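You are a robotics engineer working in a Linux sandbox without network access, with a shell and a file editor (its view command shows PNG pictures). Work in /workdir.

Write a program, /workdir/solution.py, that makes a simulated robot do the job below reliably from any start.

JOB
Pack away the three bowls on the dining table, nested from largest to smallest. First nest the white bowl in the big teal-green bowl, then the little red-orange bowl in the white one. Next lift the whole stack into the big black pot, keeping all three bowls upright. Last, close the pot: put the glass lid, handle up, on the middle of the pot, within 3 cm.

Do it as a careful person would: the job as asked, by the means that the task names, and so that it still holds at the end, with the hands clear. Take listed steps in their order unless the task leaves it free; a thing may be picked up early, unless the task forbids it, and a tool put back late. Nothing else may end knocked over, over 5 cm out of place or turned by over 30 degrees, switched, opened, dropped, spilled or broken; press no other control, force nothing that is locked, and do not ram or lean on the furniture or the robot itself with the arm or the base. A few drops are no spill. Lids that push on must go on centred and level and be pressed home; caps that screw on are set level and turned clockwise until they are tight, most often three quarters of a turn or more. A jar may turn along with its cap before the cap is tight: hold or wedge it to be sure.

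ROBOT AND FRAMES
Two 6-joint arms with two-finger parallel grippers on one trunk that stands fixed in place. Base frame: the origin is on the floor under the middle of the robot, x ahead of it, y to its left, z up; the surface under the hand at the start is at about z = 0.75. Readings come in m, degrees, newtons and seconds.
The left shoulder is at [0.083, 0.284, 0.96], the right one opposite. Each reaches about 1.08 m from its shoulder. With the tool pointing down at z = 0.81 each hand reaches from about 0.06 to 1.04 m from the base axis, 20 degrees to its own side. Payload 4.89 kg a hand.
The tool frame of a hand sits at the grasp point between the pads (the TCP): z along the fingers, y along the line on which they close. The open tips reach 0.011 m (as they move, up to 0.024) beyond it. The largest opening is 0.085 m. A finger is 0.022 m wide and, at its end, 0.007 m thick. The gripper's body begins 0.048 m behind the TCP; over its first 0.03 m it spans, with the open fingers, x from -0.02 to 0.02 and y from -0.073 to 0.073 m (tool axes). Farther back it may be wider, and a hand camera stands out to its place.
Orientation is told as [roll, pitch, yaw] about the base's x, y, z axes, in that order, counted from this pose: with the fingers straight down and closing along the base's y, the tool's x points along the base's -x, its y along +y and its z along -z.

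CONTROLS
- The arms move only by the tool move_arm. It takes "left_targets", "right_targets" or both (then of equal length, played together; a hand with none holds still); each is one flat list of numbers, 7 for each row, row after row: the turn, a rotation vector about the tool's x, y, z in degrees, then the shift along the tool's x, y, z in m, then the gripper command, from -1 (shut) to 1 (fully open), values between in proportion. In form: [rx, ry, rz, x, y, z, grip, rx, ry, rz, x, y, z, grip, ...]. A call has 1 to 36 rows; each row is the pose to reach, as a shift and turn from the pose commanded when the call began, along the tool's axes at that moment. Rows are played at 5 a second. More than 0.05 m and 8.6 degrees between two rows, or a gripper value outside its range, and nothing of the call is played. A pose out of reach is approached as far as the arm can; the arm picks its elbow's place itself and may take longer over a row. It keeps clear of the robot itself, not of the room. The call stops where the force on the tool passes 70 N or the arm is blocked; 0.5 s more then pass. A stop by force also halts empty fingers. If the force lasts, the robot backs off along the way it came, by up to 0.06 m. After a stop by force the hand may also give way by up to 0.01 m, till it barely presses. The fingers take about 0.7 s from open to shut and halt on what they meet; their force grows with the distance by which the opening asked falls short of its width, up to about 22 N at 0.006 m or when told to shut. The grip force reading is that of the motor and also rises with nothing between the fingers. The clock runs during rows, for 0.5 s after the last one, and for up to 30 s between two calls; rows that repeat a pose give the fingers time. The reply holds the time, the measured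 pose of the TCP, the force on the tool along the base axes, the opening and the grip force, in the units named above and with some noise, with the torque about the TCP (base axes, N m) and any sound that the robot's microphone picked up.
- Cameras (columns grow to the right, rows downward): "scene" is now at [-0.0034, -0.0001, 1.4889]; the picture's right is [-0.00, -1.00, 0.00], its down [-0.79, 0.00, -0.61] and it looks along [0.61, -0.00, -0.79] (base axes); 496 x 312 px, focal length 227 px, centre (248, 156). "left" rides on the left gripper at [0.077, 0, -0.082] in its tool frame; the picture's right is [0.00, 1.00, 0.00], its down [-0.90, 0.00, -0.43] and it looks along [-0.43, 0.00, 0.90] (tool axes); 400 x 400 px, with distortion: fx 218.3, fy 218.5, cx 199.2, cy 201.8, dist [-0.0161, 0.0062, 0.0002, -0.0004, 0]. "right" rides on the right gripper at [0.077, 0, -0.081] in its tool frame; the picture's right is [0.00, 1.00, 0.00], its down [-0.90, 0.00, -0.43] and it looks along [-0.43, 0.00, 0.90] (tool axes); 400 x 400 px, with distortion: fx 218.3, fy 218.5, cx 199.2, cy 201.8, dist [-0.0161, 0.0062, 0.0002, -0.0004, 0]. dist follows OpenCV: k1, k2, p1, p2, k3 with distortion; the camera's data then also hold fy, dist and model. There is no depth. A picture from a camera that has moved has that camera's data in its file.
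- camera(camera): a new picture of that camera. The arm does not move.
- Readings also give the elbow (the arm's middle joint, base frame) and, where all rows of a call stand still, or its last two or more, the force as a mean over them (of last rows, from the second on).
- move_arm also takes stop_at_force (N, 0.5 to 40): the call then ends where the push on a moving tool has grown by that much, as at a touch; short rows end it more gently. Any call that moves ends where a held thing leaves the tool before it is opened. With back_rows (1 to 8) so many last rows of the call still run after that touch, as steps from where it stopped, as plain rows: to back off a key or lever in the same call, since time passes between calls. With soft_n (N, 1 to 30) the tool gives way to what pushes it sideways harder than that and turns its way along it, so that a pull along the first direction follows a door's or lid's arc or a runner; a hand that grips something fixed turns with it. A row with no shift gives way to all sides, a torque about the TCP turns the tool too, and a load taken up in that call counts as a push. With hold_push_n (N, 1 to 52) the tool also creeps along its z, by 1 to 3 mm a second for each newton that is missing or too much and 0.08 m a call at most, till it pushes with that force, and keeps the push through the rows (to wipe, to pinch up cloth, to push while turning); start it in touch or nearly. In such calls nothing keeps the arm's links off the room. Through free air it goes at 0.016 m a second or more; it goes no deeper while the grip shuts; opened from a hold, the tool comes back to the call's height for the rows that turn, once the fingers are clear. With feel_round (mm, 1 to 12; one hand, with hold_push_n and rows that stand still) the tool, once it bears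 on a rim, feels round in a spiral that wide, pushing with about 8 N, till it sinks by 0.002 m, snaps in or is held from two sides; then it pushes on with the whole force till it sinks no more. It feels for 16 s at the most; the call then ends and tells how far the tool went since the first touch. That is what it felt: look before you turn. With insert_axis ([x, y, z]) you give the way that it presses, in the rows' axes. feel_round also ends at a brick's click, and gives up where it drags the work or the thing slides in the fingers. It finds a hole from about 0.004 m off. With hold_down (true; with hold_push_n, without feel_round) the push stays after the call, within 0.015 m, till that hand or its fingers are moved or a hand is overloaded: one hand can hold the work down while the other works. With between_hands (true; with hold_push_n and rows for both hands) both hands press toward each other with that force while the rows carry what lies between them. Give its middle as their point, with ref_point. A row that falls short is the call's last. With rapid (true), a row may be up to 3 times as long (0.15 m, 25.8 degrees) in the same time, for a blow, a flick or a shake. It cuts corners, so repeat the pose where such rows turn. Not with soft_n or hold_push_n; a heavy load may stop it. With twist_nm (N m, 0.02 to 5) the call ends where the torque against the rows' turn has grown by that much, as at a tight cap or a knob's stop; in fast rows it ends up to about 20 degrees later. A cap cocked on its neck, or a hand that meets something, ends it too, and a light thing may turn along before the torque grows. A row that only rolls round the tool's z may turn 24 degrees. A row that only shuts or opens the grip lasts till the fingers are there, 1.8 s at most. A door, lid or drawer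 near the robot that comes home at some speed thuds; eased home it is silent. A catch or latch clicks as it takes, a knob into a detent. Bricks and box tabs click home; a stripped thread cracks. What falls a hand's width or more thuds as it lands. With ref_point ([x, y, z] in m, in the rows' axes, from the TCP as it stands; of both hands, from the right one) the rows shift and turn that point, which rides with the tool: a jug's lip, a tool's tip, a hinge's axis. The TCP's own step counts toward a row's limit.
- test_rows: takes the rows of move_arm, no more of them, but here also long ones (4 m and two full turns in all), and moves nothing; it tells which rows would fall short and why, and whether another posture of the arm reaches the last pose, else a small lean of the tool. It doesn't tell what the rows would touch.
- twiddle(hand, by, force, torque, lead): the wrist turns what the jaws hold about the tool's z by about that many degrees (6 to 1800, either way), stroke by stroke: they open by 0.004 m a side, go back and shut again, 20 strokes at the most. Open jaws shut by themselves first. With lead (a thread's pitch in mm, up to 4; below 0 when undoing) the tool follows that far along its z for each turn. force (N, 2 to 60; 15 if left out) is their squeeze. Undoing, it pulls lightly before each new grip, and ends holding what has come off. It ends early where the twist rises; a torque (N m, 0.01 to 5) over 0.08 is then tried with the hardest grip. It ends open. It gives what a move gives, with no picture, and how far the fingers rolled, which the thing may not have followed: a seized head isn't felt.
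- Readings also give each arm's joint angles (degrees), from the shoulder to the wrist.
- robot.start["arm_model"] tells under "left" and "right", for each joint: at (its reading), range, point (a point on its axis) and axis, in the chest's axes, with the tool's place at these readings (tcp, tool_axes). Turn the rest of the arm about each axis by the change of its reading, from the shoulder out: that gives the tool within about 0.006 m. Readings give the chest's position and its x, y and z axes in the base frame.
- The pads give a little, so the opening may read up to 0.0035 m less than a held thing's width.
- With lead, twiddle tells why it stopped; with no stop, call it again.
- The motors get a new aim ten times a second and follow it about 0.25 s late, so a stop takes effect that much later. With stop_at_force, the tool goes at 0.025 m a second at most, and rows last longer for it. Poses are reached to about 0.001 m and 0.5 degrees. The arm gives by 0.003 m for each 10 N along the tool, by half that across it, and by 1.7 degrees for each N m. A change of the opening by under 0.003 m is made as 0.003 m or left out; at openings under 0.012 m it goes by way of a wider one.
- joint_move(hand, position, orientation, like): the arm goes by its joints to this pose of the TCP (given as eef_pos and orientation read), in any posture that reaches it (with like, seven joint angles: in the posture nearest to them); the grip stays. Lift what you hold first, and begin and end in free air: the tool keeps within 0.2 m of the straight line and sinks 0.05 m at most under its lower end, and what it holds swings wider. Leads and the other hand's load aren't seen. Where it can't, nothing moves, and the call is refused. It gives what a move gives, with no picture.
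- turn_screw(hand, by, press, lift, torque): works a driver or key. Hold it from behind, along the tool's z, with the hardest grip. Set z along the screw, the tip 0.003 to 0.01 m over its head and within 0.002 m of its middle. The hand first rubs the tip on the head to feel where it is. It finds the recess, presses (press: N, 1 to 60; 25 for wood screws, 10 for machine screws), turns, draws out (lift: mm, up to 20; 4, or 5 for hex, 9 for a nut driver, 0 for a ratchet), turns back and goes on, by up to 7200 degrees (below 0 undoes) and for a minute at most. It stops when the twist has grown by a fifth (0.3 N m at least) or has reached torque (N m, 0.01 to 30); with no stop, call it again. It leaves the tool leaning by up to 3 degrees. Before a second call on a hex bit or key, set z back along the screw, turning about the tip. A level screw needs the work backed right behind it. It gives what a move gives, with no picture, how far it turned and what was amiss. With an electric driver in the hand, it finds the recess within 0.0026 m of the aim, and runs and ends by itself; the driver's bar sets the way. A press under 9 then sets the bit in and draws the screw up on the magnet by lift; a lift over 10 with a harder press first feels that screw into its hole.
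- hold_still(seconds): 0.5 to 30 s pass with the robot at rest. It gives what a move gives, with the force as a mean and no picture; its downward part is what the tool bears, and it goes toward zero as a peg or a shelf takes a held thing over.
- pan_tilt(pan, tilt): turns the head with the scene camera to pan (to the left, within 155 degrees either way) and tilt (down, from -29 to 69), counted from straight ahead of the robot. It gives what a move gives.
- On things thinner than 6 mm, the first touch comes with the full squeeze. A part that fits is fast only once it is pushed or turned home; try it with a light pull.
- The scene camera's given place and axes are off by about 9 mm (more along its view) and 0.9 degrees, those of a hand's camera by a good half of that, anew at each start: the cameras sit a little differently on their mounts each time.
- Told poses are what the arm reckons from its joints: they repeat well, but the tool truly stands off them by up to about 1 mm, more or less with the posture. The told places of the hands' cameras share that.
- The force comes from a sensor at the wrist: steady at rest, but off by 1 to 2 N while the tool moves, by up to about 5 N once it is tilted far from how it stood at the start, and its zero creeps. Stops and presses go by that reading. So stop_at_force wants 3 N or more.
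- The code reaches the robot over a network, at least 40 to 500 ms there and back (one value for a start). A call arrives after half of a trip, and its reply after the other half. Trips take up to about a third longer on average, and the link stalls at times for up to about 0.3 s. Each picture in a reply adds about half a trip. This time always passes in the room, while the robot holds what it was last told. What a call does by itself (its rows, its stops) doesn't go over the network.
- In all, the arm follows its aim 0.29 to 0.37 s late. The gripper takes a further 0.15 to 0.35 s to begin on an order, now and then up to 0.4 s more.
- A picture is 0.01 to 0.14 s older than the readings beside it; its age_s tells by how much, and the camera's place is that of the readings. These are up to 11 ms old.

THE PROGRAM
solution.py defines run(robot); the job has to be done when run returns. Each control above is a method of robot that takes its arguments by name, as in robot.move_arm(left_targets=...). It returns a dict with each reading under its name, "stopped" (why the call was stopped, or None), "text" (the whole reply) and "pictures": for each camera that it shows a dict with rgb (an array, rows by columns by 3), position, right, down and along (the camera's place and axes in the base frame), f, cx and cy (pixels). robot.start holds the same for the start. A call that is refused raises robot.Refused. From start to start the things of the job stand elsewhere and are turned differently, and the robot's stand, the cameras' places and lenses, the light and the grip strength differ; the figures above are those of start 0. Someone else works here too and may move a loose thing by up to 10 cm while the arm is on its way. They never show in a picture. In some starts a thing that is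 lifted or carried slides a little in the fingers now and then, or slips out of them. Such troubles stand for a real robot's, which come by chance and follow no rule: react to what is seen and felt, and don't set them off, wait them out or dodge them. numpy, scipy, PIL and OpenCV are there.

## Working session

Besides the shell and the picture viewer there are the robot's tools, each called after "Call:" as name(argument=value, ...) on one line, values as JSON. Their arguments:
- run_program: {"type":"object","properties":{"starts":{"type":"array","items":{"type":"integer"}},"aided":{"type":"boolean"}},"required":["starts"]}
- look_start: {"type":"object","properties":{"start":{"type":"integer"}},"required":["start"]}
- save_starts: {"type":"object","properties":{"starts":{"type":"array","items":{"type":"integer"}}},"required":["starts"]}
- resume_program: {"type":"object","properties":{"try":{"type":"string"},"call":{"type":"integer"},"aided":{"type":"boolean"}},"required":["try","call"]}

Start 0 reads:
clock: 0.0
left_eef_pos: [0.4903, 0.358, 1.0596]
left_orientation: [0.0, 0.0, 0.0]
left_ft_force: [0.0, 0.0, 0.0]
left_wrist_torque: [0.0, 0.0, 0.0]
left_width: 0.0852
left_grip_force: 0.0
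left_joint angles: [-9.8, -9.6, 0.0, 111.0, 101.4, 90.0, -9.8]
left_elbow: [-0.0079, 0.4011, 1.3788]
right_eef_pos: [0.6108, -0.1318, 1.0797]
right_orientation: [0.1, 0.1, -0.3]
right_ft_force: [0.0, 0.0, 0.0]
right_wrist_torque: [0.0, 0.0, 0.0]
right_width: 0.0852
right_grip_force: 0.0
right_joint angles: [15.1, 16.1, 0.0, 80.7, 96.8, 89.9, 15.4]
right_elbow: [0.1719, -0.383, 1.368]
chest position: [0.0001, -0.0002, 0.96]
chest axes: [[1.0, 0.0, 0.0], [0.0, 1.0, 0.0], [0.0, 0.0, 1.0]]
head pan, tilt: [-0.1, 52.3]
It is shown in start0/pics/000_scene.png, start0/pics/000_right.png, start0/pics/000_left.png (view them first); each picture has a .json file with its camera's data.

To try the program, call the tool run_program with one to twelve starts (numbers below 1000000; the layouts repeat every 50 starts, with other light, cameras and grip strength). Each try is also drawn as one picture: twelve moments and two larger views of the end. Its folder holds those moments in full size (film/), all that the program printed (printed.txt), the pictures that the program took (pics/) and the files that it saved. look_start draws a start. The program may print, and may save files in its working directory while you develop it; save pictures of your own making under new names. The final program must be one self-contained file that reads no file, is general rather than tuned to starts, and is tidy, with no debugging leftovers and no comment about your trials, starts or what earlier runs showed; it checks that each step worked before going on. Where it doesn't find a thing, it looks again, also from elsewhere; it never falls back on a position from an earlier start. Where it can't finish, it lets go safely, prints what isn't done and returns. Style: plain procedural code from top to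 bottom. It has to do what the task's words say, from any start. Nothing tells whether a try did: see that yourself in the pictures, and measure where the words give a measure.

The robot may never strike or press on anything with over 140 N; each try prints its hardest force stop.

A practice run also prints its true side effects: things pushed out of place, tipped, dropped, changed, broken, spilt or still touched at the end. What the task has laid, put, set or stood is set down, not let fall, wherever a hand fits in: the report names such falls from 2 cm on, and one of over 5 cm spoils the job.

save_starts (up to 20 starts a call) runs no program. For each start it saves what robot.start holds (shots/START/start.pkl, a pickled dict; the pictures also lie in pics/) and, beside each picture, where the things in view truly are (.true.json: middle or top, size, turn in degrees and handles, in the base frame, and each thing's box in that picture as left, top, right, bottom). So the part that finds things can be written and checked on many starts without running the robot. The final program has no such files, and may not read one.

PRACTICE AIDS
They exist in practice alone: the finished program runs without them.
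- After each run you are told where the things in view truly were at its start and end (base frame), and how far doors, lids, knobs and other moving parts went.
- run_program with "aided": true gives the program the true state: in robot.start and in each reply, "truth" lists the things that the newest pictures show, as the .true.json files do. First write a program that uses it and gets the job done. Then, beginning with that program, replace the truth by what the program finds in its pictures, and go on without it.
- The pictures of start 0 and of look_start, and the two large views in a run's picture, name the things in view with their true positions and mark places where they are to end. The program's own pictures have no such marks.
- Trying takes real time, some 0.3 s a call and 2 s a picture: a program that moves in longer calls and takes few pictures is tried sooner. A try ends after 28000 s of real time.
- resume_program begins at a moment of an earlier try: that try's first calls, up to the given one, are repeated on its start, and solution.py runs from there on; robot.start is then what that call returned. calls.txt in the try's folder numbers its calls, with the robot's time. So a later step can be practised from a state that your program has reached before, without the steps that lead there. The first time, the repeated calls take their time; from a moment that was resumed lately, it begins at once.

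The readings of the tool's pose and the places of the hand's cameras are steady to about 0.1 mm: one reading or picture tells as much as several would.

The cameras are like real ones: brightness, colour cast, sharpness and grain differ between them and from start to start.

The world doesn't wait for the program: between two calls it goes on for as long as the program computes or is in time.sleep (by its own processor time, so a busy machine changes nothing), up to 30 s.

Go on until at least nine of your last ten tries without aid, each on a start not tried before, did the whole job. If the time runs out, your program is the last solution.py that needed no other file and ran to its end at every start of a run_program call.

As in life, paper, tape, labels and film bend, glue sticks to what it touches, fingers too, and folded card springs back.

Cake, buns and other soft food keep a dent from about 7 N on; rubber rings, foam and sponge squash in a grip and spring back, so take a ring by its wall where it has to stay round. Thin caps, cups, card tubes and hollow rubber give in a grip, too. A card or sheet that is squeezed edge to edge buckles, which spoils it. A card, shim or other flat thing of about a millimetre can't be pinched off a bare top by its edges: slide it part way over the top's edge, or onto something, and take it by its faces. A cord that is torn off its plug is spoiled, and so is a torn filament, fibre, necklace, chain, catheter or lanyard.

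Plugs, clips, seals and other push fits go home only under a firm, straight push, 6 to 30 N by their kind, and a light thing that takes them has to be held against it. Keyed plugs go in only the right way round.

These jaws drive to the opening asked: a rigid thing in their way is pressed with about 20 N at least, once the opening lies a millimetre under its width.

```bash
cd /workdir; ls -laR . | head -50; cat start0/pics/*.json; nproc; free -g; python3 -V; pip list 2>/dev/null
```

```text
.:
total 16
drwxr-xr-x  4 agent agent 4096 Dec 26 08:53 .
drwxr-xr-x 22 root  root  4096 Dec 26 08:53 ..
drwxr-xr-x  2 agent agent 4096 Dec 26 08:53 pics
drwxr-xr-x  3 agent agent 4096 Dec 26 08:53 start0

./pics:
total 8
drwxr-xr-x 2 agent agent 4096 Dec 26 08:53 .
drwxr-xr-x 4 agent agent 4096 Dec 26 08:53 ..

./start0:
total 12
drwxr-xr-x 3 agent agent 4096 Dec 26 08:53 .
drwxr-xr-x 4 agent agent 4096 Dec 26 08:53 ..
drwxr-xr-x 2 agent agent 4096 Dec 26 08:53 pics

./start0/pics:
total 840
drwxr-xr-x 2 agent agent   4096 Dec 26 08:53 .
drwxr-xr-x 3 agent agent   4096 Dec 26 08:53 ..
-rw-r--r-- 1 agent agent    271 Jan  1  1970 000_left.json
-rw-r--r-- 1 agent agent 282760 Jan  1  1970 000_left.png
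-rw-r--r-- 1 agent agent    276 Jan  1  1970 000_right.json
-rw-r--r-- 1 agent agent 249972 Jan  1  1970 000_right.png
-rw-r--r-- 1 agent agent    197 Jan  1  1970 000_scene.json
-rw-r--r-- 1 agent agent 296374 Jan  1  1970 000_scene.png
{"position": [0.4129, 0.358, 1.1408], "right": [0.0, 1.0, -0.0006], "down": [0.9028, 0.0001, 0.4301], "along": [0.4301, -0.0005, -0.9028], "f": 218.3, "cx": 199.2, "cy": 201.8, "fy": 218.5, "dist": [-0.0161, 0.0062, 0.0002, -0.0004, 0], "model": "radial", "age_s": 0.034}{"position": [0.5345, -0.1316, 1.1614], "right": [0.0046, 1.0, 0.0016], "down": [0.9033, -0.0049, 0.4291], "along": [0.4291, -0.0006, -0.9033], "f": 218.3, "cx": 199.2, "cy": 201.8, "fy": 218.5, "dist": [-0.0161, 0.0062, 0.0002, -0.0004, 0], "model": "radial", "age_s": 0.025}{"position": [-0.0034, -0.0001, 1.4889], "right": [-0.0017, -1.0, 0.0], "down": [-0.7917, 0.0014, -0.6109], "along": [0.6109, -0.001, -0.7917], "f": 227.1, "cx": 248.0, "cy": 156.0, "age_s": 0.039}2
               total        used        free      shared  buff/cache   available
Mem:               3           0           3           0           0           3
Swap:              0           0           0
Python 3.13.15
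```

View /workdir/start0/pics/000_scene.png

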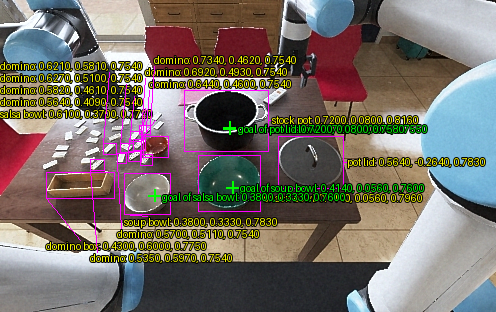

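View /workdir/start0/pics/000_right.png

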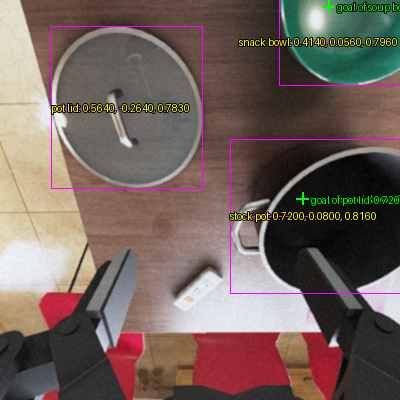

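View /workdir/start0/pics/000_left.png

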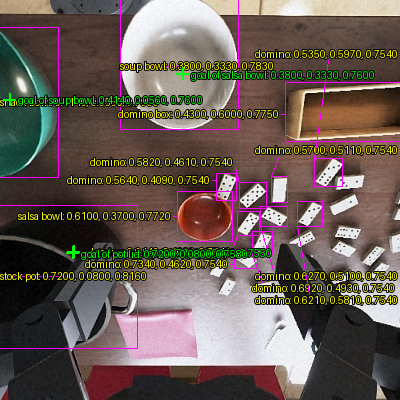

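Call:
save_starts(starts=[0,1,2,3,4,5,6,7,8,9,10,11,12,13,14,15,16,17,18,19])

```text
shots/0: start.pkl, pics/000_scene.true.json, pics/000_right.true.json, pics/000_left.true.json
shots/1: start.pkl, pics/000_scene.true.json, pics/000_right.true.json, pics/000_left.true.json
shots/2: start.pkl, pics/000_scene.true.json, pics/000_right.true.json, pics/000_left.true.json
shots/3: start.pkl, pics/000_scene.true.json, pics/000_right.true.json, pics/000_left.true.json
shots/4: start.pkl, pics/000_scene.true.json, pics/000_right.true.json, pics/000_left.true.json
shots/5: start.pkl, pics/000_scene.true.json, pics/000_right.true.json, pics/000_left.true.json
shots/6: start.pkl, pics/000_scene.true.json, pics/000_right.true.json, pics/000_left.true.json
shots/7: start.pkl, pics/000_scene.true.json, pics/000_right.true.json, pics/000_left.true.json
shots/8: start.pkl, pics/000_scene.true.json, pics/000_right.true.json, pics/000_left.true.json
shots/9: start.pkl, pics/000_scene.true.json, pics/000_right.true.json, pics/000_left.true.json
shots/10: start.pkl, pics/000_scene.true.json, pics/000_right.true.json, pics/000_left.true.json
shots/11: start.pkl, pics/000_scene.true.json, pics/000_right.true.json, pics/000_left.true.json
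shots/12: start.pkl, pics/000_scene.true.json, pics/000_right.true.json, pics/000_left.true.json
shots/13: start.pkl, pics/000_scene.true.json, pics/000_right.true.json, pics/000_left.true.json
shots/14: start.pkl, pics/000_scene.true.json, pics/000_right.true.json, pics/000_left.true.json
shots/15: start.pkl, pics/000_scene.true.json, pics/000_right.true.json, pics/000_left.true.json
shots/16: start.pkl, pics/000_scene.true.json, pics/000_right.true.json, pics/000_left.true.json
shots/17: start.pkl, pics/000_scene.true.json, pics/000_right.true.json, pics/000_left.true.json
shots/18: start.pkl, pics/000_scene.true.json, pics/000_right.true.json, pics/000_left.true.json
shots/19: start.pkl, pics/000_scene.true.json, pics/000_right.true.json, pics/000_left.true.json
```

```bash
cd /workdir; python3 -c "
import numpy, scipy, cv2, PIL
print(numpy.__version__, scipy.__version__, cv2.__version__, PIL.__version__)
try:
    import matplotlib; print('mpl')
except Exception as e: print(e)
"; ls -R shots | head -40
```

```text
2.3.5 1.16.1 4.12.0 12.3.0
No module named 'matplotlib'
shots:
0
1
10
11
12
13
14
15
16
17
18
19
2
3
4
5
6
7
8
9

shots/0:
pics
start.pkl

shots/0/pics:
000_left.json
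000_left.png
000_left.true.json
000_right.json
000_right.png
000_right.true.json
000_scene.json
000_scene.png
000_scene.true.json

shots/1:
pics
start.pkl
```

```bash
cd /workdir; cat shots/0/pics/000_scene.true.json; echo; python3 -c "
import pickle
d=pickle.load(open('shots/0/start.pkl','rb'))
for k,v in d.items():
    if k=='pictures':
        for c,p in v.items(): print(c,{a:(b if a!='rgb' else b.shape) for a,b in p.items()})
    else: print(k,repr(v))
"
```

```text
{"time_s": 0.0, "things": [{"name": "soup bowl", "centre": [0.38, 0.333, 0.783], "size": [0.15, 0.15, 0.065], "yaw": -136.0, "tilt": 0, "foot_top_z": [0.75, 0.815], "box": [124, 173, 170, 214]}, {"name": "snack bowl", "centre": [0.414, 0.056, 0.796], "size": [0.21, 0.21, 0.091], "yaw": 8.0, "tilt": 0, "foot_top_z": [0.75, 0.841], "box": [198, 155, 260, 211]}, {"name": "salsa bowl", "centre": [0.61, 0.37, 0.772], "size": [0.1, 0.1, 0.043], "yaw": 90.0, "tilt": 2, "foot_top_z": [0.749, 0.795], "box": [143, 136, 168, 157]}, {"name": "stock pot", "top": [0.72, 0.08, 0.755], "size": [0.168, 0.168], "yaw": 90.0}, {"name": "pot lid", "centre": [0.564, -0.264, 0.783], "size": [0.256, 0.256, 0.067], "yaw": 11.0, "tilt": 0, "foot_top_z": [0.75, 0.817], "handles": [[0.564, -0.264, 0.806]], "box": [278, 136, 343, 188]}, {"name": "stock pot", "centre": [0.72, 0.08, 0.816], "size": [0.354, 0.25, 0.132], "yaw": 90.0, "tilt": 0, "foot_top_z": [0.75, 0.882], "handles": [[0.72, -0.088, 0.868], [0.72, 0.248, 0.868]], "box": [184, 90, 268, 151]}, {"name": "domino", "centre": [0.564, 0.409, 0.754], "size": [0.048, 0.024, 0.009], "yaw": 160.0, "tilt": 0, "foot_top_z": [0.75, 0.759], "box": [140, 154, 152, 165]}, {"name": "domino", "centre": [0.582, 0.461, 0.754], "size": [0.048, 0.024, 0.009], "yaw": 137.0, "tilt": 0, "foot_top_z":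 [0.75, 0.759], "box": [128, 151, 141, 161]}, {"name": "domino", "centre": [0.57, 0.511, 0.754], "size": [0.048, 0.024, 0.009], "yaw": -176.0, "tilt": 0, "foot_top_z": [0.75, 0.759], "box": [117, 153, 126, 163]}, {"name": "domino", "centre": [0.644, 0.46, 0.754], "size": [0.048, 0.024, 0.009], "yaw": 152.0, "tilt": 0, "foot_top_z": [0.75, 0.759], "box": [133, 139, 145, 150]}, {"name": "domino", "centre": [0.627, 0.51, 0.754], "size": [0.048, 0.024, 0.009], "yaw": -118.0, "tilt": 0, "foot_top_z": [0.75, 0.759], "box": [120, 143, 133, 152]}, {"name": "domino box", "centre": [0.43, 0.6, 0.775], "size": [0.19, 0.07, 0.05], "yaw": 94.0, "tilt": 0, "foot_top_z": [0.75, 0.8], "box": [46, 172, 114, 198]}, {"name": "domino", "centre": [0.692, 0.493, 0.754], "size": [0.048, 0.024, 0.009], "yaw": 164.0, "tilt": 0, "foot_top_z": [0.75, 0.759], "box": [130, 131, 141, 141]}, {"name": "domino", "centre": [0.535, 0.597, 0.754], "size": [0.048, 0.024, 0.009], "yaw": -26.0, "tilt": 0, "foot_top_z": [0.75, 0.759], "box": [90, 159, 104, 170]}, {"name": "domino", "centre": [0.621, 0.581, 0.754], "size": [0.048, 0.024, 0.009], "yaw": 157.0, "tilt": 0, "foot_top_z": [0.75, 0.759], "box": [103, 143, 116, 154]}, {"name": "domino", "centre": [0.734, 0.462, 0.754], "size": [0.048, 0.024, 0.009], "yaw": -129.0, "tilt": 0, "foot_top_z": [0.75, 0.759], "box": [139, 125, 150, 134]}]}
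stopped None
text 'clock: 0.0\nleft_eef_pos: [0.4903, 0.358, 1.0596]\nleft_orientation: [0.0, 0.0, 0.0]\nleft_ft_force: [0.0, 0.0, 0.0]\nleft_wrist_torque: [0.0, 0.0, 0.0]\nleft_width: 0.0852\nleft_grip_force: 0.0\nleft_joint angles: [-9.8, -9.6, 0.0, 111.0, 101.4, 90.0, -9.8]\nleft_elbow: [-0.0079, 0.4011, 1.3788]\nright_eef_pos: [0.6108, -0.1318, 1.0797]\nright_orientation: [0.1, 0.1, -0.3]\nright_ft_force: [0.0, 0.0, 0.0]\nright_wrist_torque: [0.0, 0.0, 0.0]\nright_width: 0.0852\nright_grip_force: 0.0\nright_joint angles: [15.1, 16.1, 0.0, 80.7, 96.8, 89.9, 15.4]\nright_elbow: [0.1719, -0.383, 1.368]\nchest position: [0.0001, -0.0002, 0.96]\nchest axes: [[1.0, 0.0, 0.0], [0.0, 1.0, 0.0], [0.0, 0.0, 1.0]]\nhead pan, tilt: [-0.1, 52.3]'
clock 0.0
left_eef_pos [0.4903, 0.358, 1.0596]
left_orientation [0.0, 0.0, 0.0]
left_ft_force [0.0, 0.0, 0.0]
left_wrist_torque [0.0, 0.0, 0.0]
left_width 0.0852
left_grip_force 0.0
left_joint angles [-9.8, -9.6, 0.0, 111.0, 101.4, 90.0, -9.8]
left_elbow [-0.0079, 0.4011, 1.3788]
right_eef_pos [0.6108, -0.1318, 1.0797]
right_orientation [0.1, 0.1, -0.3]
right_ft_force [0.0, 0.0, 0.0]
right_wrist_torque [0.0, 0.0, 0.0]
right_width 0.0852
right_grip_force 0.0
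right_joint angles [15.1, 16.1, 0.0, 80.7, 96.8, 89.9, 15.4]
right_elbow [0.1719, -0.383, 1.368]
chest position [0.0001, -0.0002, 0.96]
chest axes [[1.0, 0.0, 0.0], [0.0, 1.0, 0.0], [0.0, 0.0, 1.0]]
head pan, tilt [-0.1, 52.3]
scene {'position': array([-3.4000e-03, -1.0000e-04,  1.4889e+00]), 'right': array([-0.0017, -1.    ,  0.    ]), 'down': array([-0.7917,  0.0014, -0.6109]), 'along': array([ 0.6109, -0.001 , -0.7917]), 'f': 227.1, 'cx': 248.0, 'cy': 156.0, 'age_s': 0.039, 'rgb': (312, 496, 3)}
right {'position': array([ 0.5345, -0.1316,  1.1614]), 'right': array([0.0046, 1.    , 0.0016]), 'down': array([ 0.9033, -0.0049,  0.4291]), 'along': array([ 4.291e-01, -6.000e-04, -9.033e-01]), 'f': 218.3, 'cx': 199.2, 'cy': 201.8, 'fy': 218.5, 'dist': array([-0.0161,  0.0062,  0.0002, -0.0004,  0.    ]), 'model': 'radial', 'age_s': 0.025, 'rgb': (400, 400, 3)}
left {'position': array([0.4129, 0.358 , 1.1408]), 'right': array([ 0.e+00,  1.e+00, -6.e-04]), 'down': array([9.028e-01, 1.000e-04, 4.301e-01]), 'along': array([ 4.301e-01, -5.000e-04, -9.028e-01]), 'f': 218.3, 'cx': 199.2, 'cy': 201.8, 'fy': 218.5, 'dist': array([-0.0161,  0.0062,  0.0002, -0.0004,  0.    ]), 'model': 'radial', 'age_s': 0.034, 'rgb': (400, 400, 3)}
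arm_model {'left': {'at': [-9.75, -9.57, 0.0, 110.96, 101.39, 89.99, -9.75], 'range': [[-170.0, 170.0], [-95.0, 112.0], [0.0, 0.0], [2.0, 164.0], [-66.0, 273.0], [-170.0, 170.0], [-175.0, 175.0]], 'point': [[0.06, 0.42, 0.0], [0.0834, 0.284, 0.0], [0.0834, 0.284, 0.0], [-0.0084, 0.4011, 0.4191], [0.3703, 0.4662, 0.3416], [0.3918, 0.3411, 0.3416], [0.4903, 0.358, 0.2416]], 'axis': [[0.0, 0.0, -1.0], [-0.1694, 0.9855, 0.0], [0.0, 0.0, 0.0], [-0.1694, 0.9855, 0.0], [0.1694, -0.9855, 0.0], [0.9855, 0.1694, -0.0001], [0.0001, 0.0002, 1.0]], 'slides': [False, False, False, False, False, False, False], 'tcp': [0.4903, 0.358, 0.0996], 'tool_axes': [[-1.0, 0.0, 0.0001], [0.0, 1.0, -0.0002], [-0.0001, -0.0002, -1.0]]}, 'right': {'at': [15.12, 16.1, 0.0, 80.72, 96.77, 89.88, 15.38], 'range': [[-170.0, 170.0], [-95.0, 112.0], [0.0, 0.0], [2.0, 164.0], [-66.0, 273.0], [-170.0, 170.0], [-175.0, 175.0]], 'point': [[0.06, -0.42, 0.0], [0.024, -0.2868, 0.0], [0.024, -0.2868, 0.0], [0.1719, -0.3825, 0.4083], [0.5477, -0.281, 0.3618], [0.5146, -0.1584, 0.3618], [0.611, -0.1322, 0.2617]], 'axis': [[0.0, 0.0, 1.0], [-0.2608, 0.9654, 0.0], [0.0, 0.0, 0.0], [-0.2608, 0.9654, 0.0], [0.2608, -0.9654, 0.0], [-0.9654, -0.2608, 0.0009], [-0.0014, 0.0018, -1.0]], 'slides': [False, False, False, False, False, False, False], 'tcp': [0.6108, -0.1319, 0.1197], 'tool_axes': [[-1.0, 0.0045, 0.0015], [0.0045, 1.0, 0.0017], [-0.0014, 0.0018, -1.0]]}}
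```

```bash
cd /workdir; cat > tools_mont.py <<'E'
import sys,cv2,numpy as np
def mont(files,out,cols,scale=1.0,labels=None):
    ims=[cv2.imread(f) if isinstance(f,str) else f for f in files]
    ims=[cv2.resize(i,None,fx=scale,fy=scale,interpolation=cv2.INTER_CUBIC if scale>1 else cv2.INTER_AREA) for i in ims]
    h=max(i.shape[0] for i in ims);w=max(i.shape[1] for i in ims)
    rows=(len(ims)+cols-1)//cols
    M=np.zeros((rows*h,cols*w,3),np.uint8)
    for k,i in enumerate(ims):
        y,x=k//cols*h,k%cols*w
        M[y:y+i.shape[0],x:x+i.shape[1]]=i
        if labels: cv2.putText(M,str(labels[k]),(x+3,y+14),0,0.5,(0,255,255),1,cv2.LINE_AA)
    cv2.imwrite(out,M)
E
mkdir -p v; python3 -c "
from tools_mont import *
mont([f'shots/{i}/pics/000_scene.png' for i in range(12)],'v/a.png',3,1.0,list(range(12)))
"
```

```text
(no output)
```

View /workdir/v/a.png

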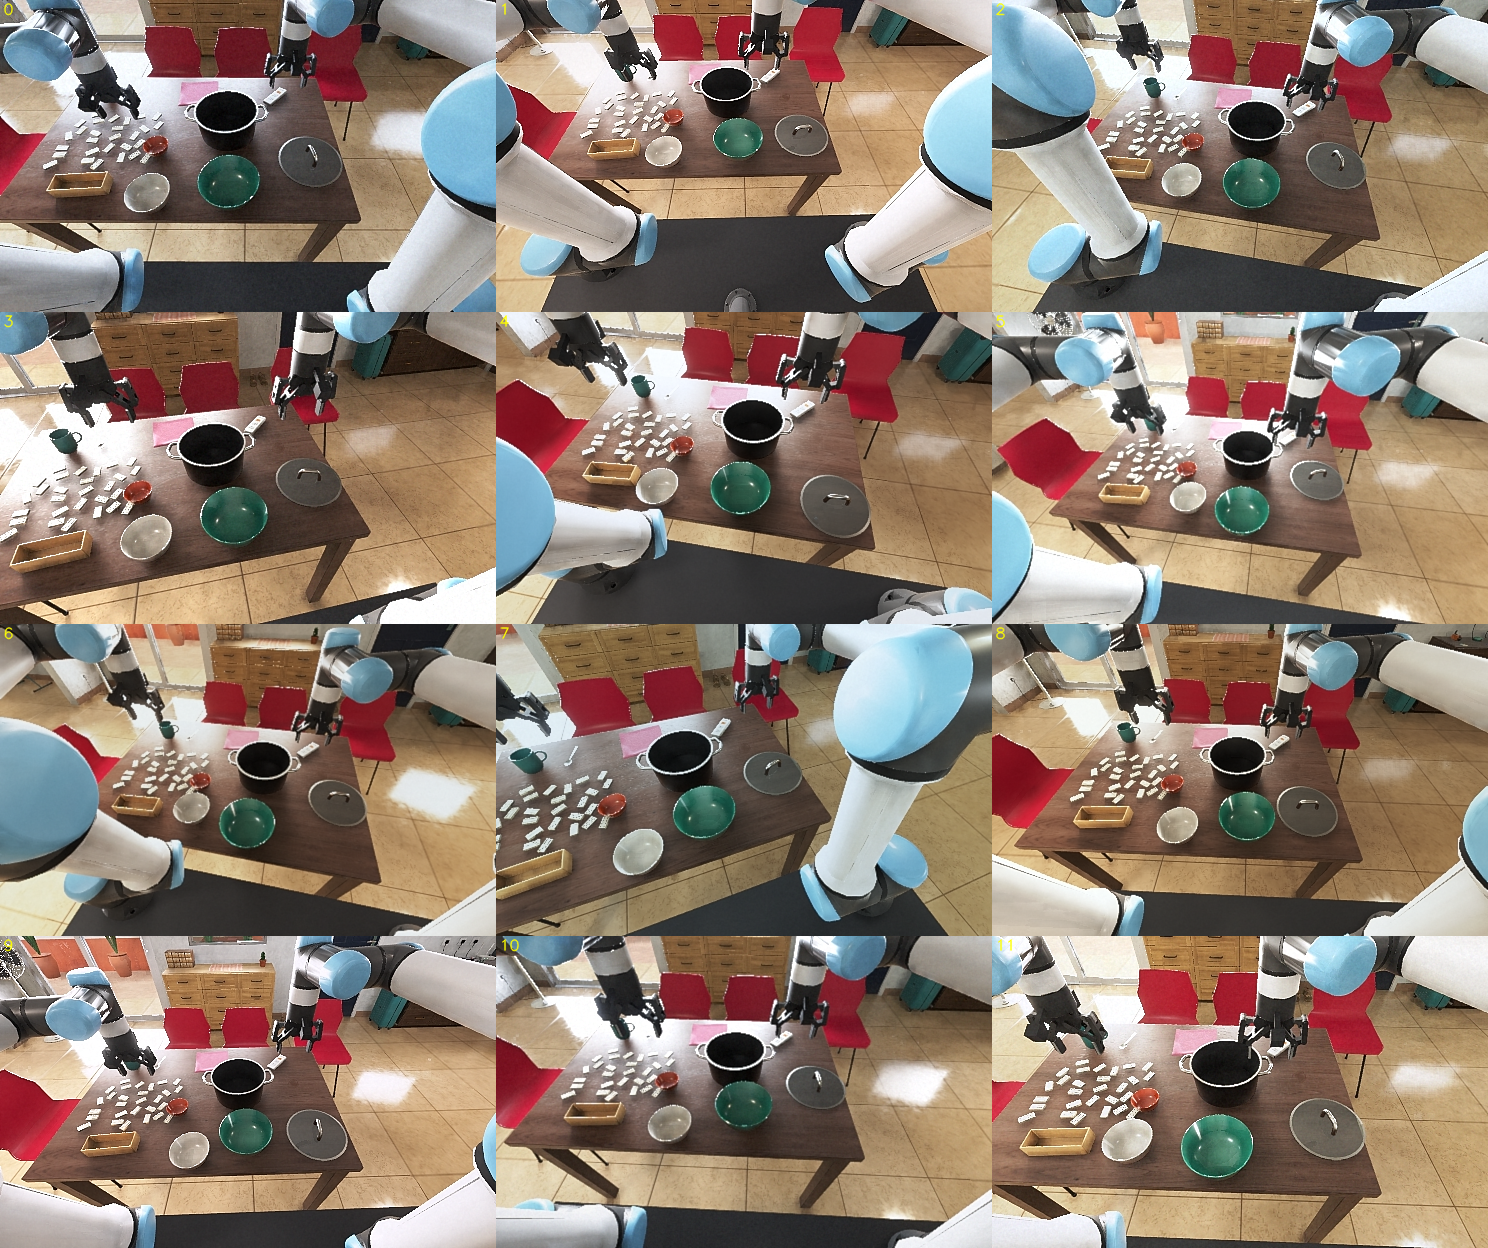

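```bash
cd /workdir; cat > tab.py <<'E'
import json,pickle,sys,glob,os
import numpy as np
for i in sorted(int(os.path.basename(d)) for d in glob.glob('shots/*')):
    T={}
    for c in ['scene','left','right']:
        for t in json.load(open(f'shots/{i}/pics/000_{c}.true.json'))['things']:
            if 'centre' in t and 'domino' not in t['name']: T[t['name']]=t
    d=pickle.load(open(f'shots/{i}/start.pkl','rb'))
    s=f'{i:2d} '
    for n in ['soup bowl','snack bowl','salsa bowl','stock pot','pot lid']:
        t=T.get(n)
        s+=f"| {t['centre'][0]:.3f} {t['centre'][1]:6.3f} d{t['size'][0]:.3f} h{t['size'][2]:.3f} z{t['foot_top_z'][0]:.3f} y{t['yaw']:4.0f} t{t['tilt']}" if t else '| none'
    print(s,[k for k in T if k not in ['soup bowl','snack bowl','salsa bowl','stock pot','pot lid']])
    print('     ',d['left_eef_pos'],d['left_orientation'],d['right_eef_pos'],d['right_orientation'],d['head pan, tilt'],d['pictures']['scene']['position'],d['pictures']['scene']['f'],d['pictures']['left']['f'],d['chest position'])
E
python3 tab.py
```

```text
 0 | 0.380  0.333 d0.150 h0.065 z0.750 y-136 t0| 0.414  0.056 d0.210 h0.091 z0.750 y   8 t0| 0.610  0.370 d0.100 h0.043 z0.749 y  90 t2| 0.720  0.080 d0.354 h0.132 z0.750 y  90 t0| 0.564 -0.264 d0.256 h0.067 z0.750 y  11 t0 []
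      [0.4903, 0.358, 1.0596] [0.0, 0.0, 0.0] [0.6108, -0.1318, 1.0797] [0.1, 0.1, -0.3] [-0.1, 52.3] [-3.4000e-03 -1.0000e-04  1.4889e+00] 227.1 218.3 [0.0001, -0.0002, 0.96]
 1 | 0.443  0.314 d0.150 h0.065 z0.750 y  33 t0| 0.490  0.000 d0.210 h0.091 z0.750 y  90 t0| 0.660  0.320 d0.100 h0.043 z0.749 y  90 t2| 0.790  0.053 d0.354 h0.132 z0.750 y  92 t0| 0.567 -0.308 d0.256 h0.067 z0.750 y  99 t0 []
      [0.5936, 0.3397, 1.058] [0.0, 0.0, 0.0] [0.5547, -0.0804, 1.1202] [0.0, 0.0, 0.0] [-1.8, 57.6] [-0.0099 -0.0024  1.4817] 187.0 218.3 [0.0002, 0.0, 0.96]
 2 | 0.393  0.293 d0.150 h0.065 z0.750 y  64 t0| 0.411  0.026 d0.210 h0.091 z0.750 y 176 t0| 0.610  0.320 d0.100 h0.043 z0.749 y  90 t2| 0.706  0.045 d0.354 h0.132 z0.750 y  85 t0| 0.618 -0.330 d0.256 h0.067 z0.750 y  17 t0 []
      [0.6508, 0.4511, 1.1084] [-0.1, -0.1, 0.3] [0.55, -0.1077, 1.0939] [0.1, -0.1, 0.0] [9.1, 51.1] [-0.0031  0.0133  1.4906] 209.8 218.3 [-0.0003, -0.0, 0.96]
 3 | 0.452  0.214 d0.150 h0.065 z0.750 y  50 t0| 0.463 -0.057 d0.210 h0.091 z0.750 y -74 t0| 0.660  0.270 d0.100 h0.043 z0.749 y  90 t2| 0.770 -0.020 d0.354 h0.132 z0.750 y  90 t0| 0.617 -0.376 d0.256 h0.067 z0.750 y  70 t0 []
      [0.5683, 0.2096, 1.1515] [0.0, 0.0, 0.0] [0.505, -0.2427, 1.1532] [0.0, 0.0, 0.0] [-11.2, 45.0] [ 0.0026 -0.0175  1.5   ] 247.7 218.3 [0.0001, -0.0001, 0.96]
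 4 | 0.340  0.384 d0.150 h0.065 z0.750 y -32 t0| 0.372  0.080 d0.210 h0.091 z0.750 y 147 t0| 0.560  0.370 d0.100 h0.043 z0.749 y  90 t2| 0.670  0.080 d0.354 h0.132 z0.750 y  90 t0| 0.404 -0.275 d0.256 h0.067 z0.750 y -90 t0 []
      [0.4477, 0.4483, 1.1626] [0.0, 0.0, 0.0] [0.4697, -0.0662, 1.1568] [0.0, 0.0, 0.0] [8.7, 55.8] [-0.0085  0.0119  1.484 ] 213.4 218.3 [-0.0, 0.0002, 0.9601]
 5 | 0.485  0.300 d0.150 h0.065 z0.750 y  -1 t0| 0.441  0.064 d0.210 h0.091 z0.750 y-169 t0| 0.660  0.370 d0.100 h0.043 z0.749 y  90 t2| 0.770  0.080 d0.354 h0.132 z0.750 y  90 t0| 0.719 -0.276 d0.256 h0.067 z0.750 y 110 t0 []
      [0.4931, 0.3793, 1.1336] [0.0, 0.1, -0.1] [0.4687, -0.07, 1.1555] [-0.2, 0.1, 0.2] [9.0, 45.7] [0.0025 0.0141 1.4988] 200.3 218.3 [-0.0, 0.0, 0.9599]
 6 | 0.395  0.343 d0.150 h0.065 z0.750 y-175 t0| 0.358  0.098 d0.210 h0.091 z0.750 y  -2 t0| 0.560  0.370 d0.100 h0.043 z0.749 y  90 t2| 0.670  0.080 d0.354 h0.132 z0.750 y  90 t0| 0.583 -0.280 d0.256 h0.067 z0.750 y  89 t0 []
      [0.4933, 0.4543, 1.1625] [0.0, -0.1, 0.1] [0.5533, -0.0897, 1.0952] [0.1, -0.1, 0.0] [11.3, 48.8] [-1.2000e-03  1.6800e-02  1.4941e+00] 195.4 218.3 [0.0001, -0.0001, 0.96]
 7 | 0.378  0.178 d0.150 h0.065 z0.750 y 165 t0| 0.440 -0.050 d0.210 h0.091 z0.750 y  90 t0| 0.610  0.270 d0.100 h0.043 z0.749 y  90 t2| 0.720 -0.020 d0.354 h0.132 z0.750 y  90 t0| 0.597 -0.382 d0.256 h0.067 z0.750 y -71 t0 ['remote cooler key']
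      [0.5642, 0.3132, 1.1611] [0.0, 0.0, 0.1] [0.6231, -0.3013, 1.0749] [0.0, 0.0, 0.0] [-19.5, 49.4] [-0.005  -0.0287  1.4933] 231.0 218.3 [0.0002, -0.0, 0.96]
 8 | 0.388  0.237 d0.150 h0.065 z0.750 y 159 t0| 0.428 -0.019 d0.210 h0.091 z0.750 y 172 t0| 0.610  0.320 d0.100 h0.043 z0.749 y  90 t2| 0.720  0.030 d0.354 h0.132 z0.750 y  90 t0| 0.520 -0.280 d0.256 h0.067 z0.750 y  90 t0 []
      [0.5267, 0.2724, 1.1639] [0.0, 0.0, 0.0] [0.5476, -0.1194, 1.1144] [0.0, 0.0, 0.0] [2.8, 48.2] [1.0000e-03 4.3000e-03 1.4951e+00] 207.7 218.3 [-0.0, 0.0, 0.96]
 9 | 0.376  0.216 d0.150 h0.065 z0.750 y -88 t0| 0.440  0.000 d0.210 h0.091 z0.750 y  90 t0| 0.610  0.320 d0.100 h0.043 z0.749 y  90 t2| 0.720  0.030 d0.354 h0.132 z0.750 y  90 t0| 0.470 -0.308 d0.256 h0.067 z0.750 y 176 t0 []
      [0.5209, 0.3562, 1.0768] [0.0, 0.0, 0.0] [0.5374, -0.1606, 1.1428] [0.0, -0.1, 0.0] [-1.2, 46.1] [ 0.0032 -0.0019  1.4983] 197.0 218.3 [-0.0001, 0.0002, 0.96]
10 | 0.432  0.290 d0.150 h0.065 z0.750 y 165 t0| 0.515  0.031 d0.210 h0.091 z0.750 y  94 t0| 0.660  0.370 d0.100 h0.043 z0.749 y  90 t2| 0.770  0.080 d0.354 h0.132 z0.750 y  90 t0| 0.691 -0.280 d0.256 h0.067 z0.750 y-176 t0 []
      [0.4786, 0.292, 1.1574] [0.0, 0.0, 0.0] [0.5492, -0.1118, 1.1159] [0.0, -0.1, -0.1] [2.0, 48.7] [5.0000e-04 2.9000e-03 1.4942e+00] 222.5 218.3 [0.0, -0.0, 0.96]
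11 | 0.426  0.365 d0.150 h0.065 z0.750 y 156 t0| 0.404  0.084 d0.210 h0.091 z0.750 y 103 t0| 0.610  0.370 d0.100 h0.043 z0.749 y  90 t2| 0.720  0.080 d0.354 h0.132 z0.750 y  90 t0| 0.538 -0.283 d0.256 h0.067 z0.750 y  18 t0 []
      [0.4823, 0.3992, 1.1156] [0.0, 0.0, 0.0] [0.4718, -0.048, 1.1243] [0.0, 0.0, 0.0] [2.2, 47.7] [0.0016 0.0034 1.4958] 256.4 218.3 [-0.0001, -0.0002, 0.9599]
12 | 0.378  0.316 d0.150 h0.065 z0.750 y  -5 t0| 0.418  0.044 d0.210 h0.091 z0.750 y -95 t0| 0.610  0.370 d0.100 h0.043 z0.749 y  90 t2| 0.720  0.080 d0.354 h0.132 z0.750 y  90 t0| 0.614 -0.275 d0.256 h0.067 z0.750 y  -4 t0 []
      [0.475, 0.3686, 1.0834] [0.0, -0.1, 0.1] [0.5574, -0.0566, 1.0932] [0.1, 0.0, 0.0] [3.9, 52.7] [-0.004   0.0056  1.4884] 252.8 218.3 [0.0, -0.0, 0.96]
13 | 0.422  0.248 d0.150 h0.065 z0.750 y -95 t0| 0.467 -0.028 d0.210 h0.091 z0.750 y   0 t0| 0.610  0.320 d0.100 h0.043 z0.749 y  90 t2| 0.720  0.030 d0.354 h0.132 z0.750 y  90 t0| 0.542 -0.327 d0.256 h0.067 z0.750 y-179 t0 []
      [0.6175, 0.2795, 1.061] [0.0, 0.0, 0.0] [0.6681, -0.2499, 1.0569] [0.0, 0.0, 0.0] [-9.5, 48.4] [-2.0000e-04 -1.4300e-02  1.4947e+00] 220.1 218.3 [-0.0001, 0.0003, 0.96]
14 | 0.534  0.139 d0.150 h0.065 z0.750 y  81 t0| 0.463 -0.126 d0.210 h0.091 z0.750 y 176 t0| 0.660  0.320 d0.100 h0.043 z0.749 y  90 t2| 0.770  0.030 d0.354 h0.132 z0.750 y  90 t0| 0.736 -0.303 d0.256 h0.067 z0.750 y -82 t0 []
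      [0.5582, 0.2947, 1.0792] [0.0, 0.0, 0.0] [0.5366, -0.1624, 1.0653] [0.0, 0.0, 0.0] [-1.3, 43.0] [ 0.0062 -0.0021  1.5031] 187.0 218.3 [-0.0002, 0.0001, 0.96]
15 | 0.479  0.251 d0.150 h0.065 z0.750 y-172 t0| 0.448 -0.101 d0.210 h0.091 z0.750 y  13 t0| 0.660  0.270 d0.100 h0.043 z0.749 y  90 t2| 0.756 -0.067 d0.354 h0.132 z0.750 y  83 t0| 0.616 -0.409 d0.256 h0.067 z0.750 y -90 t0 []
      [0.6, 0.2358, 1.1105] [0.0, 0.0, 0.0] [0.6373, -0.2334, 1.0756] [0.0, 0.0, 0.0] [0.1, 42.7] [6.4000e-03 1.0000e-04 1.5036e+00] 197.6 218.3 [0.0, -0.0001, 0.96]
16 | 0.409  0.263 d0.150 h0.065 z0.750 y  15 t0| 0.426 -0.013 d0.210 h0.091 z0.750 y-179 t0| 0.610  0.320 d0.100 h0.043 z0.749 y  90 t2| 0.720  0.030 d0.354 h0.132 z0.750 y  90 t0| 0.520 -0.280 d0.256 h0.067 z0.750 y  90 t0 []
      [0.5789, 0.2836, 1.1416] [0.0, 0.0, 0.1] [0.5926, -0.2037, 1.1367] [0.0, 0.0, 0.0] [-2.5, 45.2] [ 0.004  -0.0039  1.4996] 219.1 218.3 [0.0, -0.0001, 0.9601]
17 | 0.352  0.354 d0.150 h0.065 z0.750 y-171 t0| 0.367 -0.024 d0.210 h0.091 z0.750 y 179 t0| 0.560  0.320 d0.100 h0.043 z0.749 y  90 t2| 0.664  0.066 d0.354 h0.132 z0.750 y  97 t0| 0.389 -0.308 d0.256 h0.067 z0.750 y  -2 t0 []
      [0.5379, 0.343, 1.1405] [0.0, 0.0, 0.0] [0.541, -0.1457, 1.1301] [-0.1, -0.1, 0.1] [-6.6, 55.4] [-0.0076 -0.009   1.4846] 227.1 218.3 [0.0, 0.0002, 0.96]
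18 | 0.407  0.329 d0.150 h0.065 z0.750 y-121 t0| 0.465  0.040 d0.210 h0.091 z0.750 y  84 t0| 0.610  0.320 d0.100 h0.043 z0.749 y  90 t2| 0.720  0.030 d0.354 h0.132 z0.750 y  90 t0| 0.529 -0.327 d0.256 h0.067 z0.750 y  75 t0 []
      [0.4985, 0.329, 1.1318] [0.0, 0.0, 0.0] [0.5542, -0.0828, 1.0588] [0.0, 0.0, 0.1] [2.1, 50.9] [-0.0019  0.0031  1.491 ] 254.6 218.3 [-0.0, 0.0002, 0.96]
19 | 0.436  0.340 d0.150 h0.065 z0.750 y 126 t0| 0.485  0.034 d0.210 h0.091 z0.750 y-105 t0| 0.660  0.370 d0.100 h0.043 z0.749 y  90 t2| 0.770  0.080 d0.354 h0.132 z0.750 y  90 t0| 0.562 -0.265 d0.256 h0.067 z0.750 y -96 t0 []
      [0.5686, 0.435, 1.1499] [0.0, -0.1, 0.0] [0.55, -0.1087, 1.1007] [0.1, 0.0, 0.0] [13.3, 44.5] [0.0024 0.0209 1.5008] 206.4 218.3 [0.0, 0.0001, 0.96]
```

```bash
cd /workdir; python3 -c "
from tools_mont import *
mont([f'shots/{i}/pics/000_{c}.png' for i in range(6) for c in ['right','left']],'v/a.png',4,1.0,[i for i in range(6) for c in 'rl'])
"
```

```text
(no output)
```

View /workdir/v/a.png

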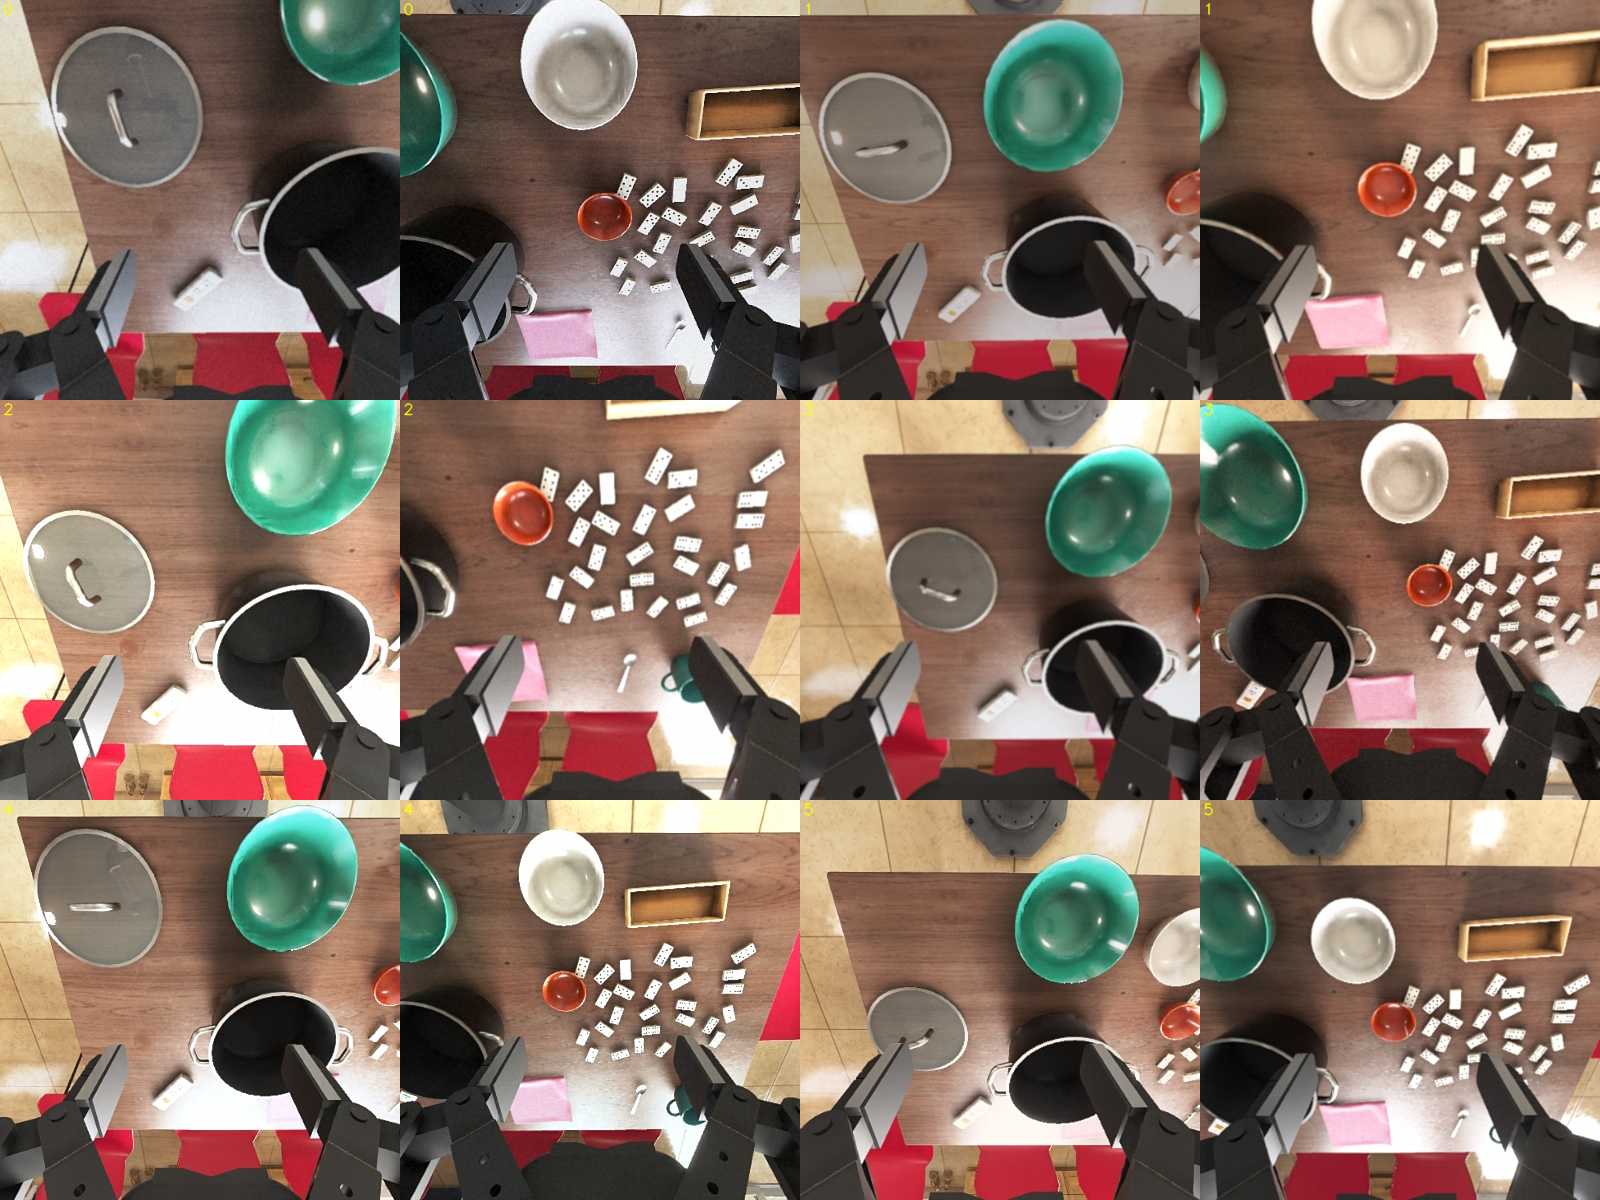

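```bash
cd /workdir; mkdir -p dev; cat > dev/lib0.py <<'E'
import numpy as np, cv2, pickle, time
from scipy.spatial.transform import Rotation as Rot
np.set_printoptions(precision=4, suppress=True, linewidth=200)
DOWN=np.diag([-1.,1,-1])
S={}
def rpy(r,p,y): return Rot.from_euler('xyz',[r,p,y],degrees=True).as_matrix()@DOWN
def pose(h,r=None):
    r=r or S['r']; return np.array(r[h+'_eef_pos']), rpy(*r[h+'_orientation'])
def init(robot):
    S['robot']=robot; S['r']=robot.start; S['cmd']={h:pose(h) for h in('left','right')}; S['g']={'left':1.,'right':1.}
def show(h,tag=''):
    r=S['r']; print(f"{tag:14s} t={r['clock']:.1f} {h} p={r[h+'_eef_pos']} o={r[h+'_orientation']} F={r[h+'_ft_force']} T={r[h+'_wrist_torque']} w={r[h+'_width']} gf={r[h+'_grip_force']} stop={r['stopped']} pics={list(r.get('pictures',{}))}")
def rows_to(h,p,R,g,step,turn,n=None):
    p0,R0=S['cmd'][h]
    d=R0.T@(np.array(p)-p0); rv=Rot.from_matrix(R0.T@R).as_rotvec(degrees=True)
    n=n or int(max(1,np.ceil(np.linalg.norm(d)/step),np.ceil(np.linalg.norm(rv)/turn)))
    return [[*(rv*k/n),*(d*k/n),g] for k in range(1,n+1)]
def go(h,p=None,R=None,g=None,step=0.04,turn=8,hold=0,tag='',**kw):
    p=S['cmd'][h][0] if p is None else np.array(p,float); R=S['cmd'][h][1] if R is None else R
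    g=S['g'][h] if g is None else g
    rows=rows_to(h,p,R,g,step,turn)
    if len(rows)+hold>36: rows=rows_to(h,p,R,g,step,turn,36-hold)
    rows+=[rows[-1]]*hold
    r=S['robot'].move_arm(**{h+'_targets':[float(x) for x in np.ravel(rows)]},**kw)
    S['r']=r; S['g'][h]=g
    S['cmd'][h]=pose(h) if r['stopped'] else (p,R)
    if np.linalg.norm(pose(h)[0]-p)>0.01: S['cmd'][h]=pose(h)
    show(h,tag); return r
def grip_of(w): return float(np.clip(2*w/0.085-1,-1,1))
def snap(c,name=None):
    r=S['robot'].camera(camera=c); p=r['pictures'][c]
    if name: pickle.dump((p,{k:v for k,v in r.items() if k!='pictures'},S['r'].get('text')),open(name+'.pkl','wb')); cv2.imwrite(name+'.png',p['rgb'][...,::-1])
    return r
def truth(r=None):
    r=r or S['robot'].start
    return {t['name']:t for t in r['truth'] if 'centre' in t}
E
cat > dev/e1.py <<'E'
def run(robot):
    init(robot)
    print(type(robot.start['truth']), str(robot.start['truth'])[:600])
    r=go('right',[0.45,-0.15,1.1],rpy(0,0,0),g=-1,hold=3); print(r['text']); print(r.keys())
    r=snap('right','a0'); print(r['text']); print(r.keys())
    r=robot.test_rows(right_targets=[0,0,0,-0.6,0,0,1]); print(r)
    # left hand hangs, right camera looks at it from the side
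    go('left',[0.5,0.15,1.05],rpy(0,0,90),g=-1)
    # right: tool pointing to +y, leaning
    R=Rot.from_euler('z',90,degrees=True).as_matrix()@rpy(0,-64.5,0)
    cam=np.array([0.5,-0.02,1.08]); p=cam-R@np.array([0.077,0,-0.081])
    go('right',[0.5,-0.15,1.15],rpy(0,0,90),g=1)
    go('right',p+[0,-0.05,0],R); print(S['r']['text'])
    for w in (0,0.012,0.02,0.04,0.085):
        go('left',g=grip_of(w),hold=4); snap('right',f'grip{int(w*1000)}')
    go('right',[0.5,-0.2,1.15],rpy(0,0,90),g=1)
    go('left',[0.5,0.35,1.1],rpy(0,0,0),g=1)
    print(S['r']['text'])
E
cat dev/lib0.py dev/e1.py > solution.py
```

```text
(no output)
```

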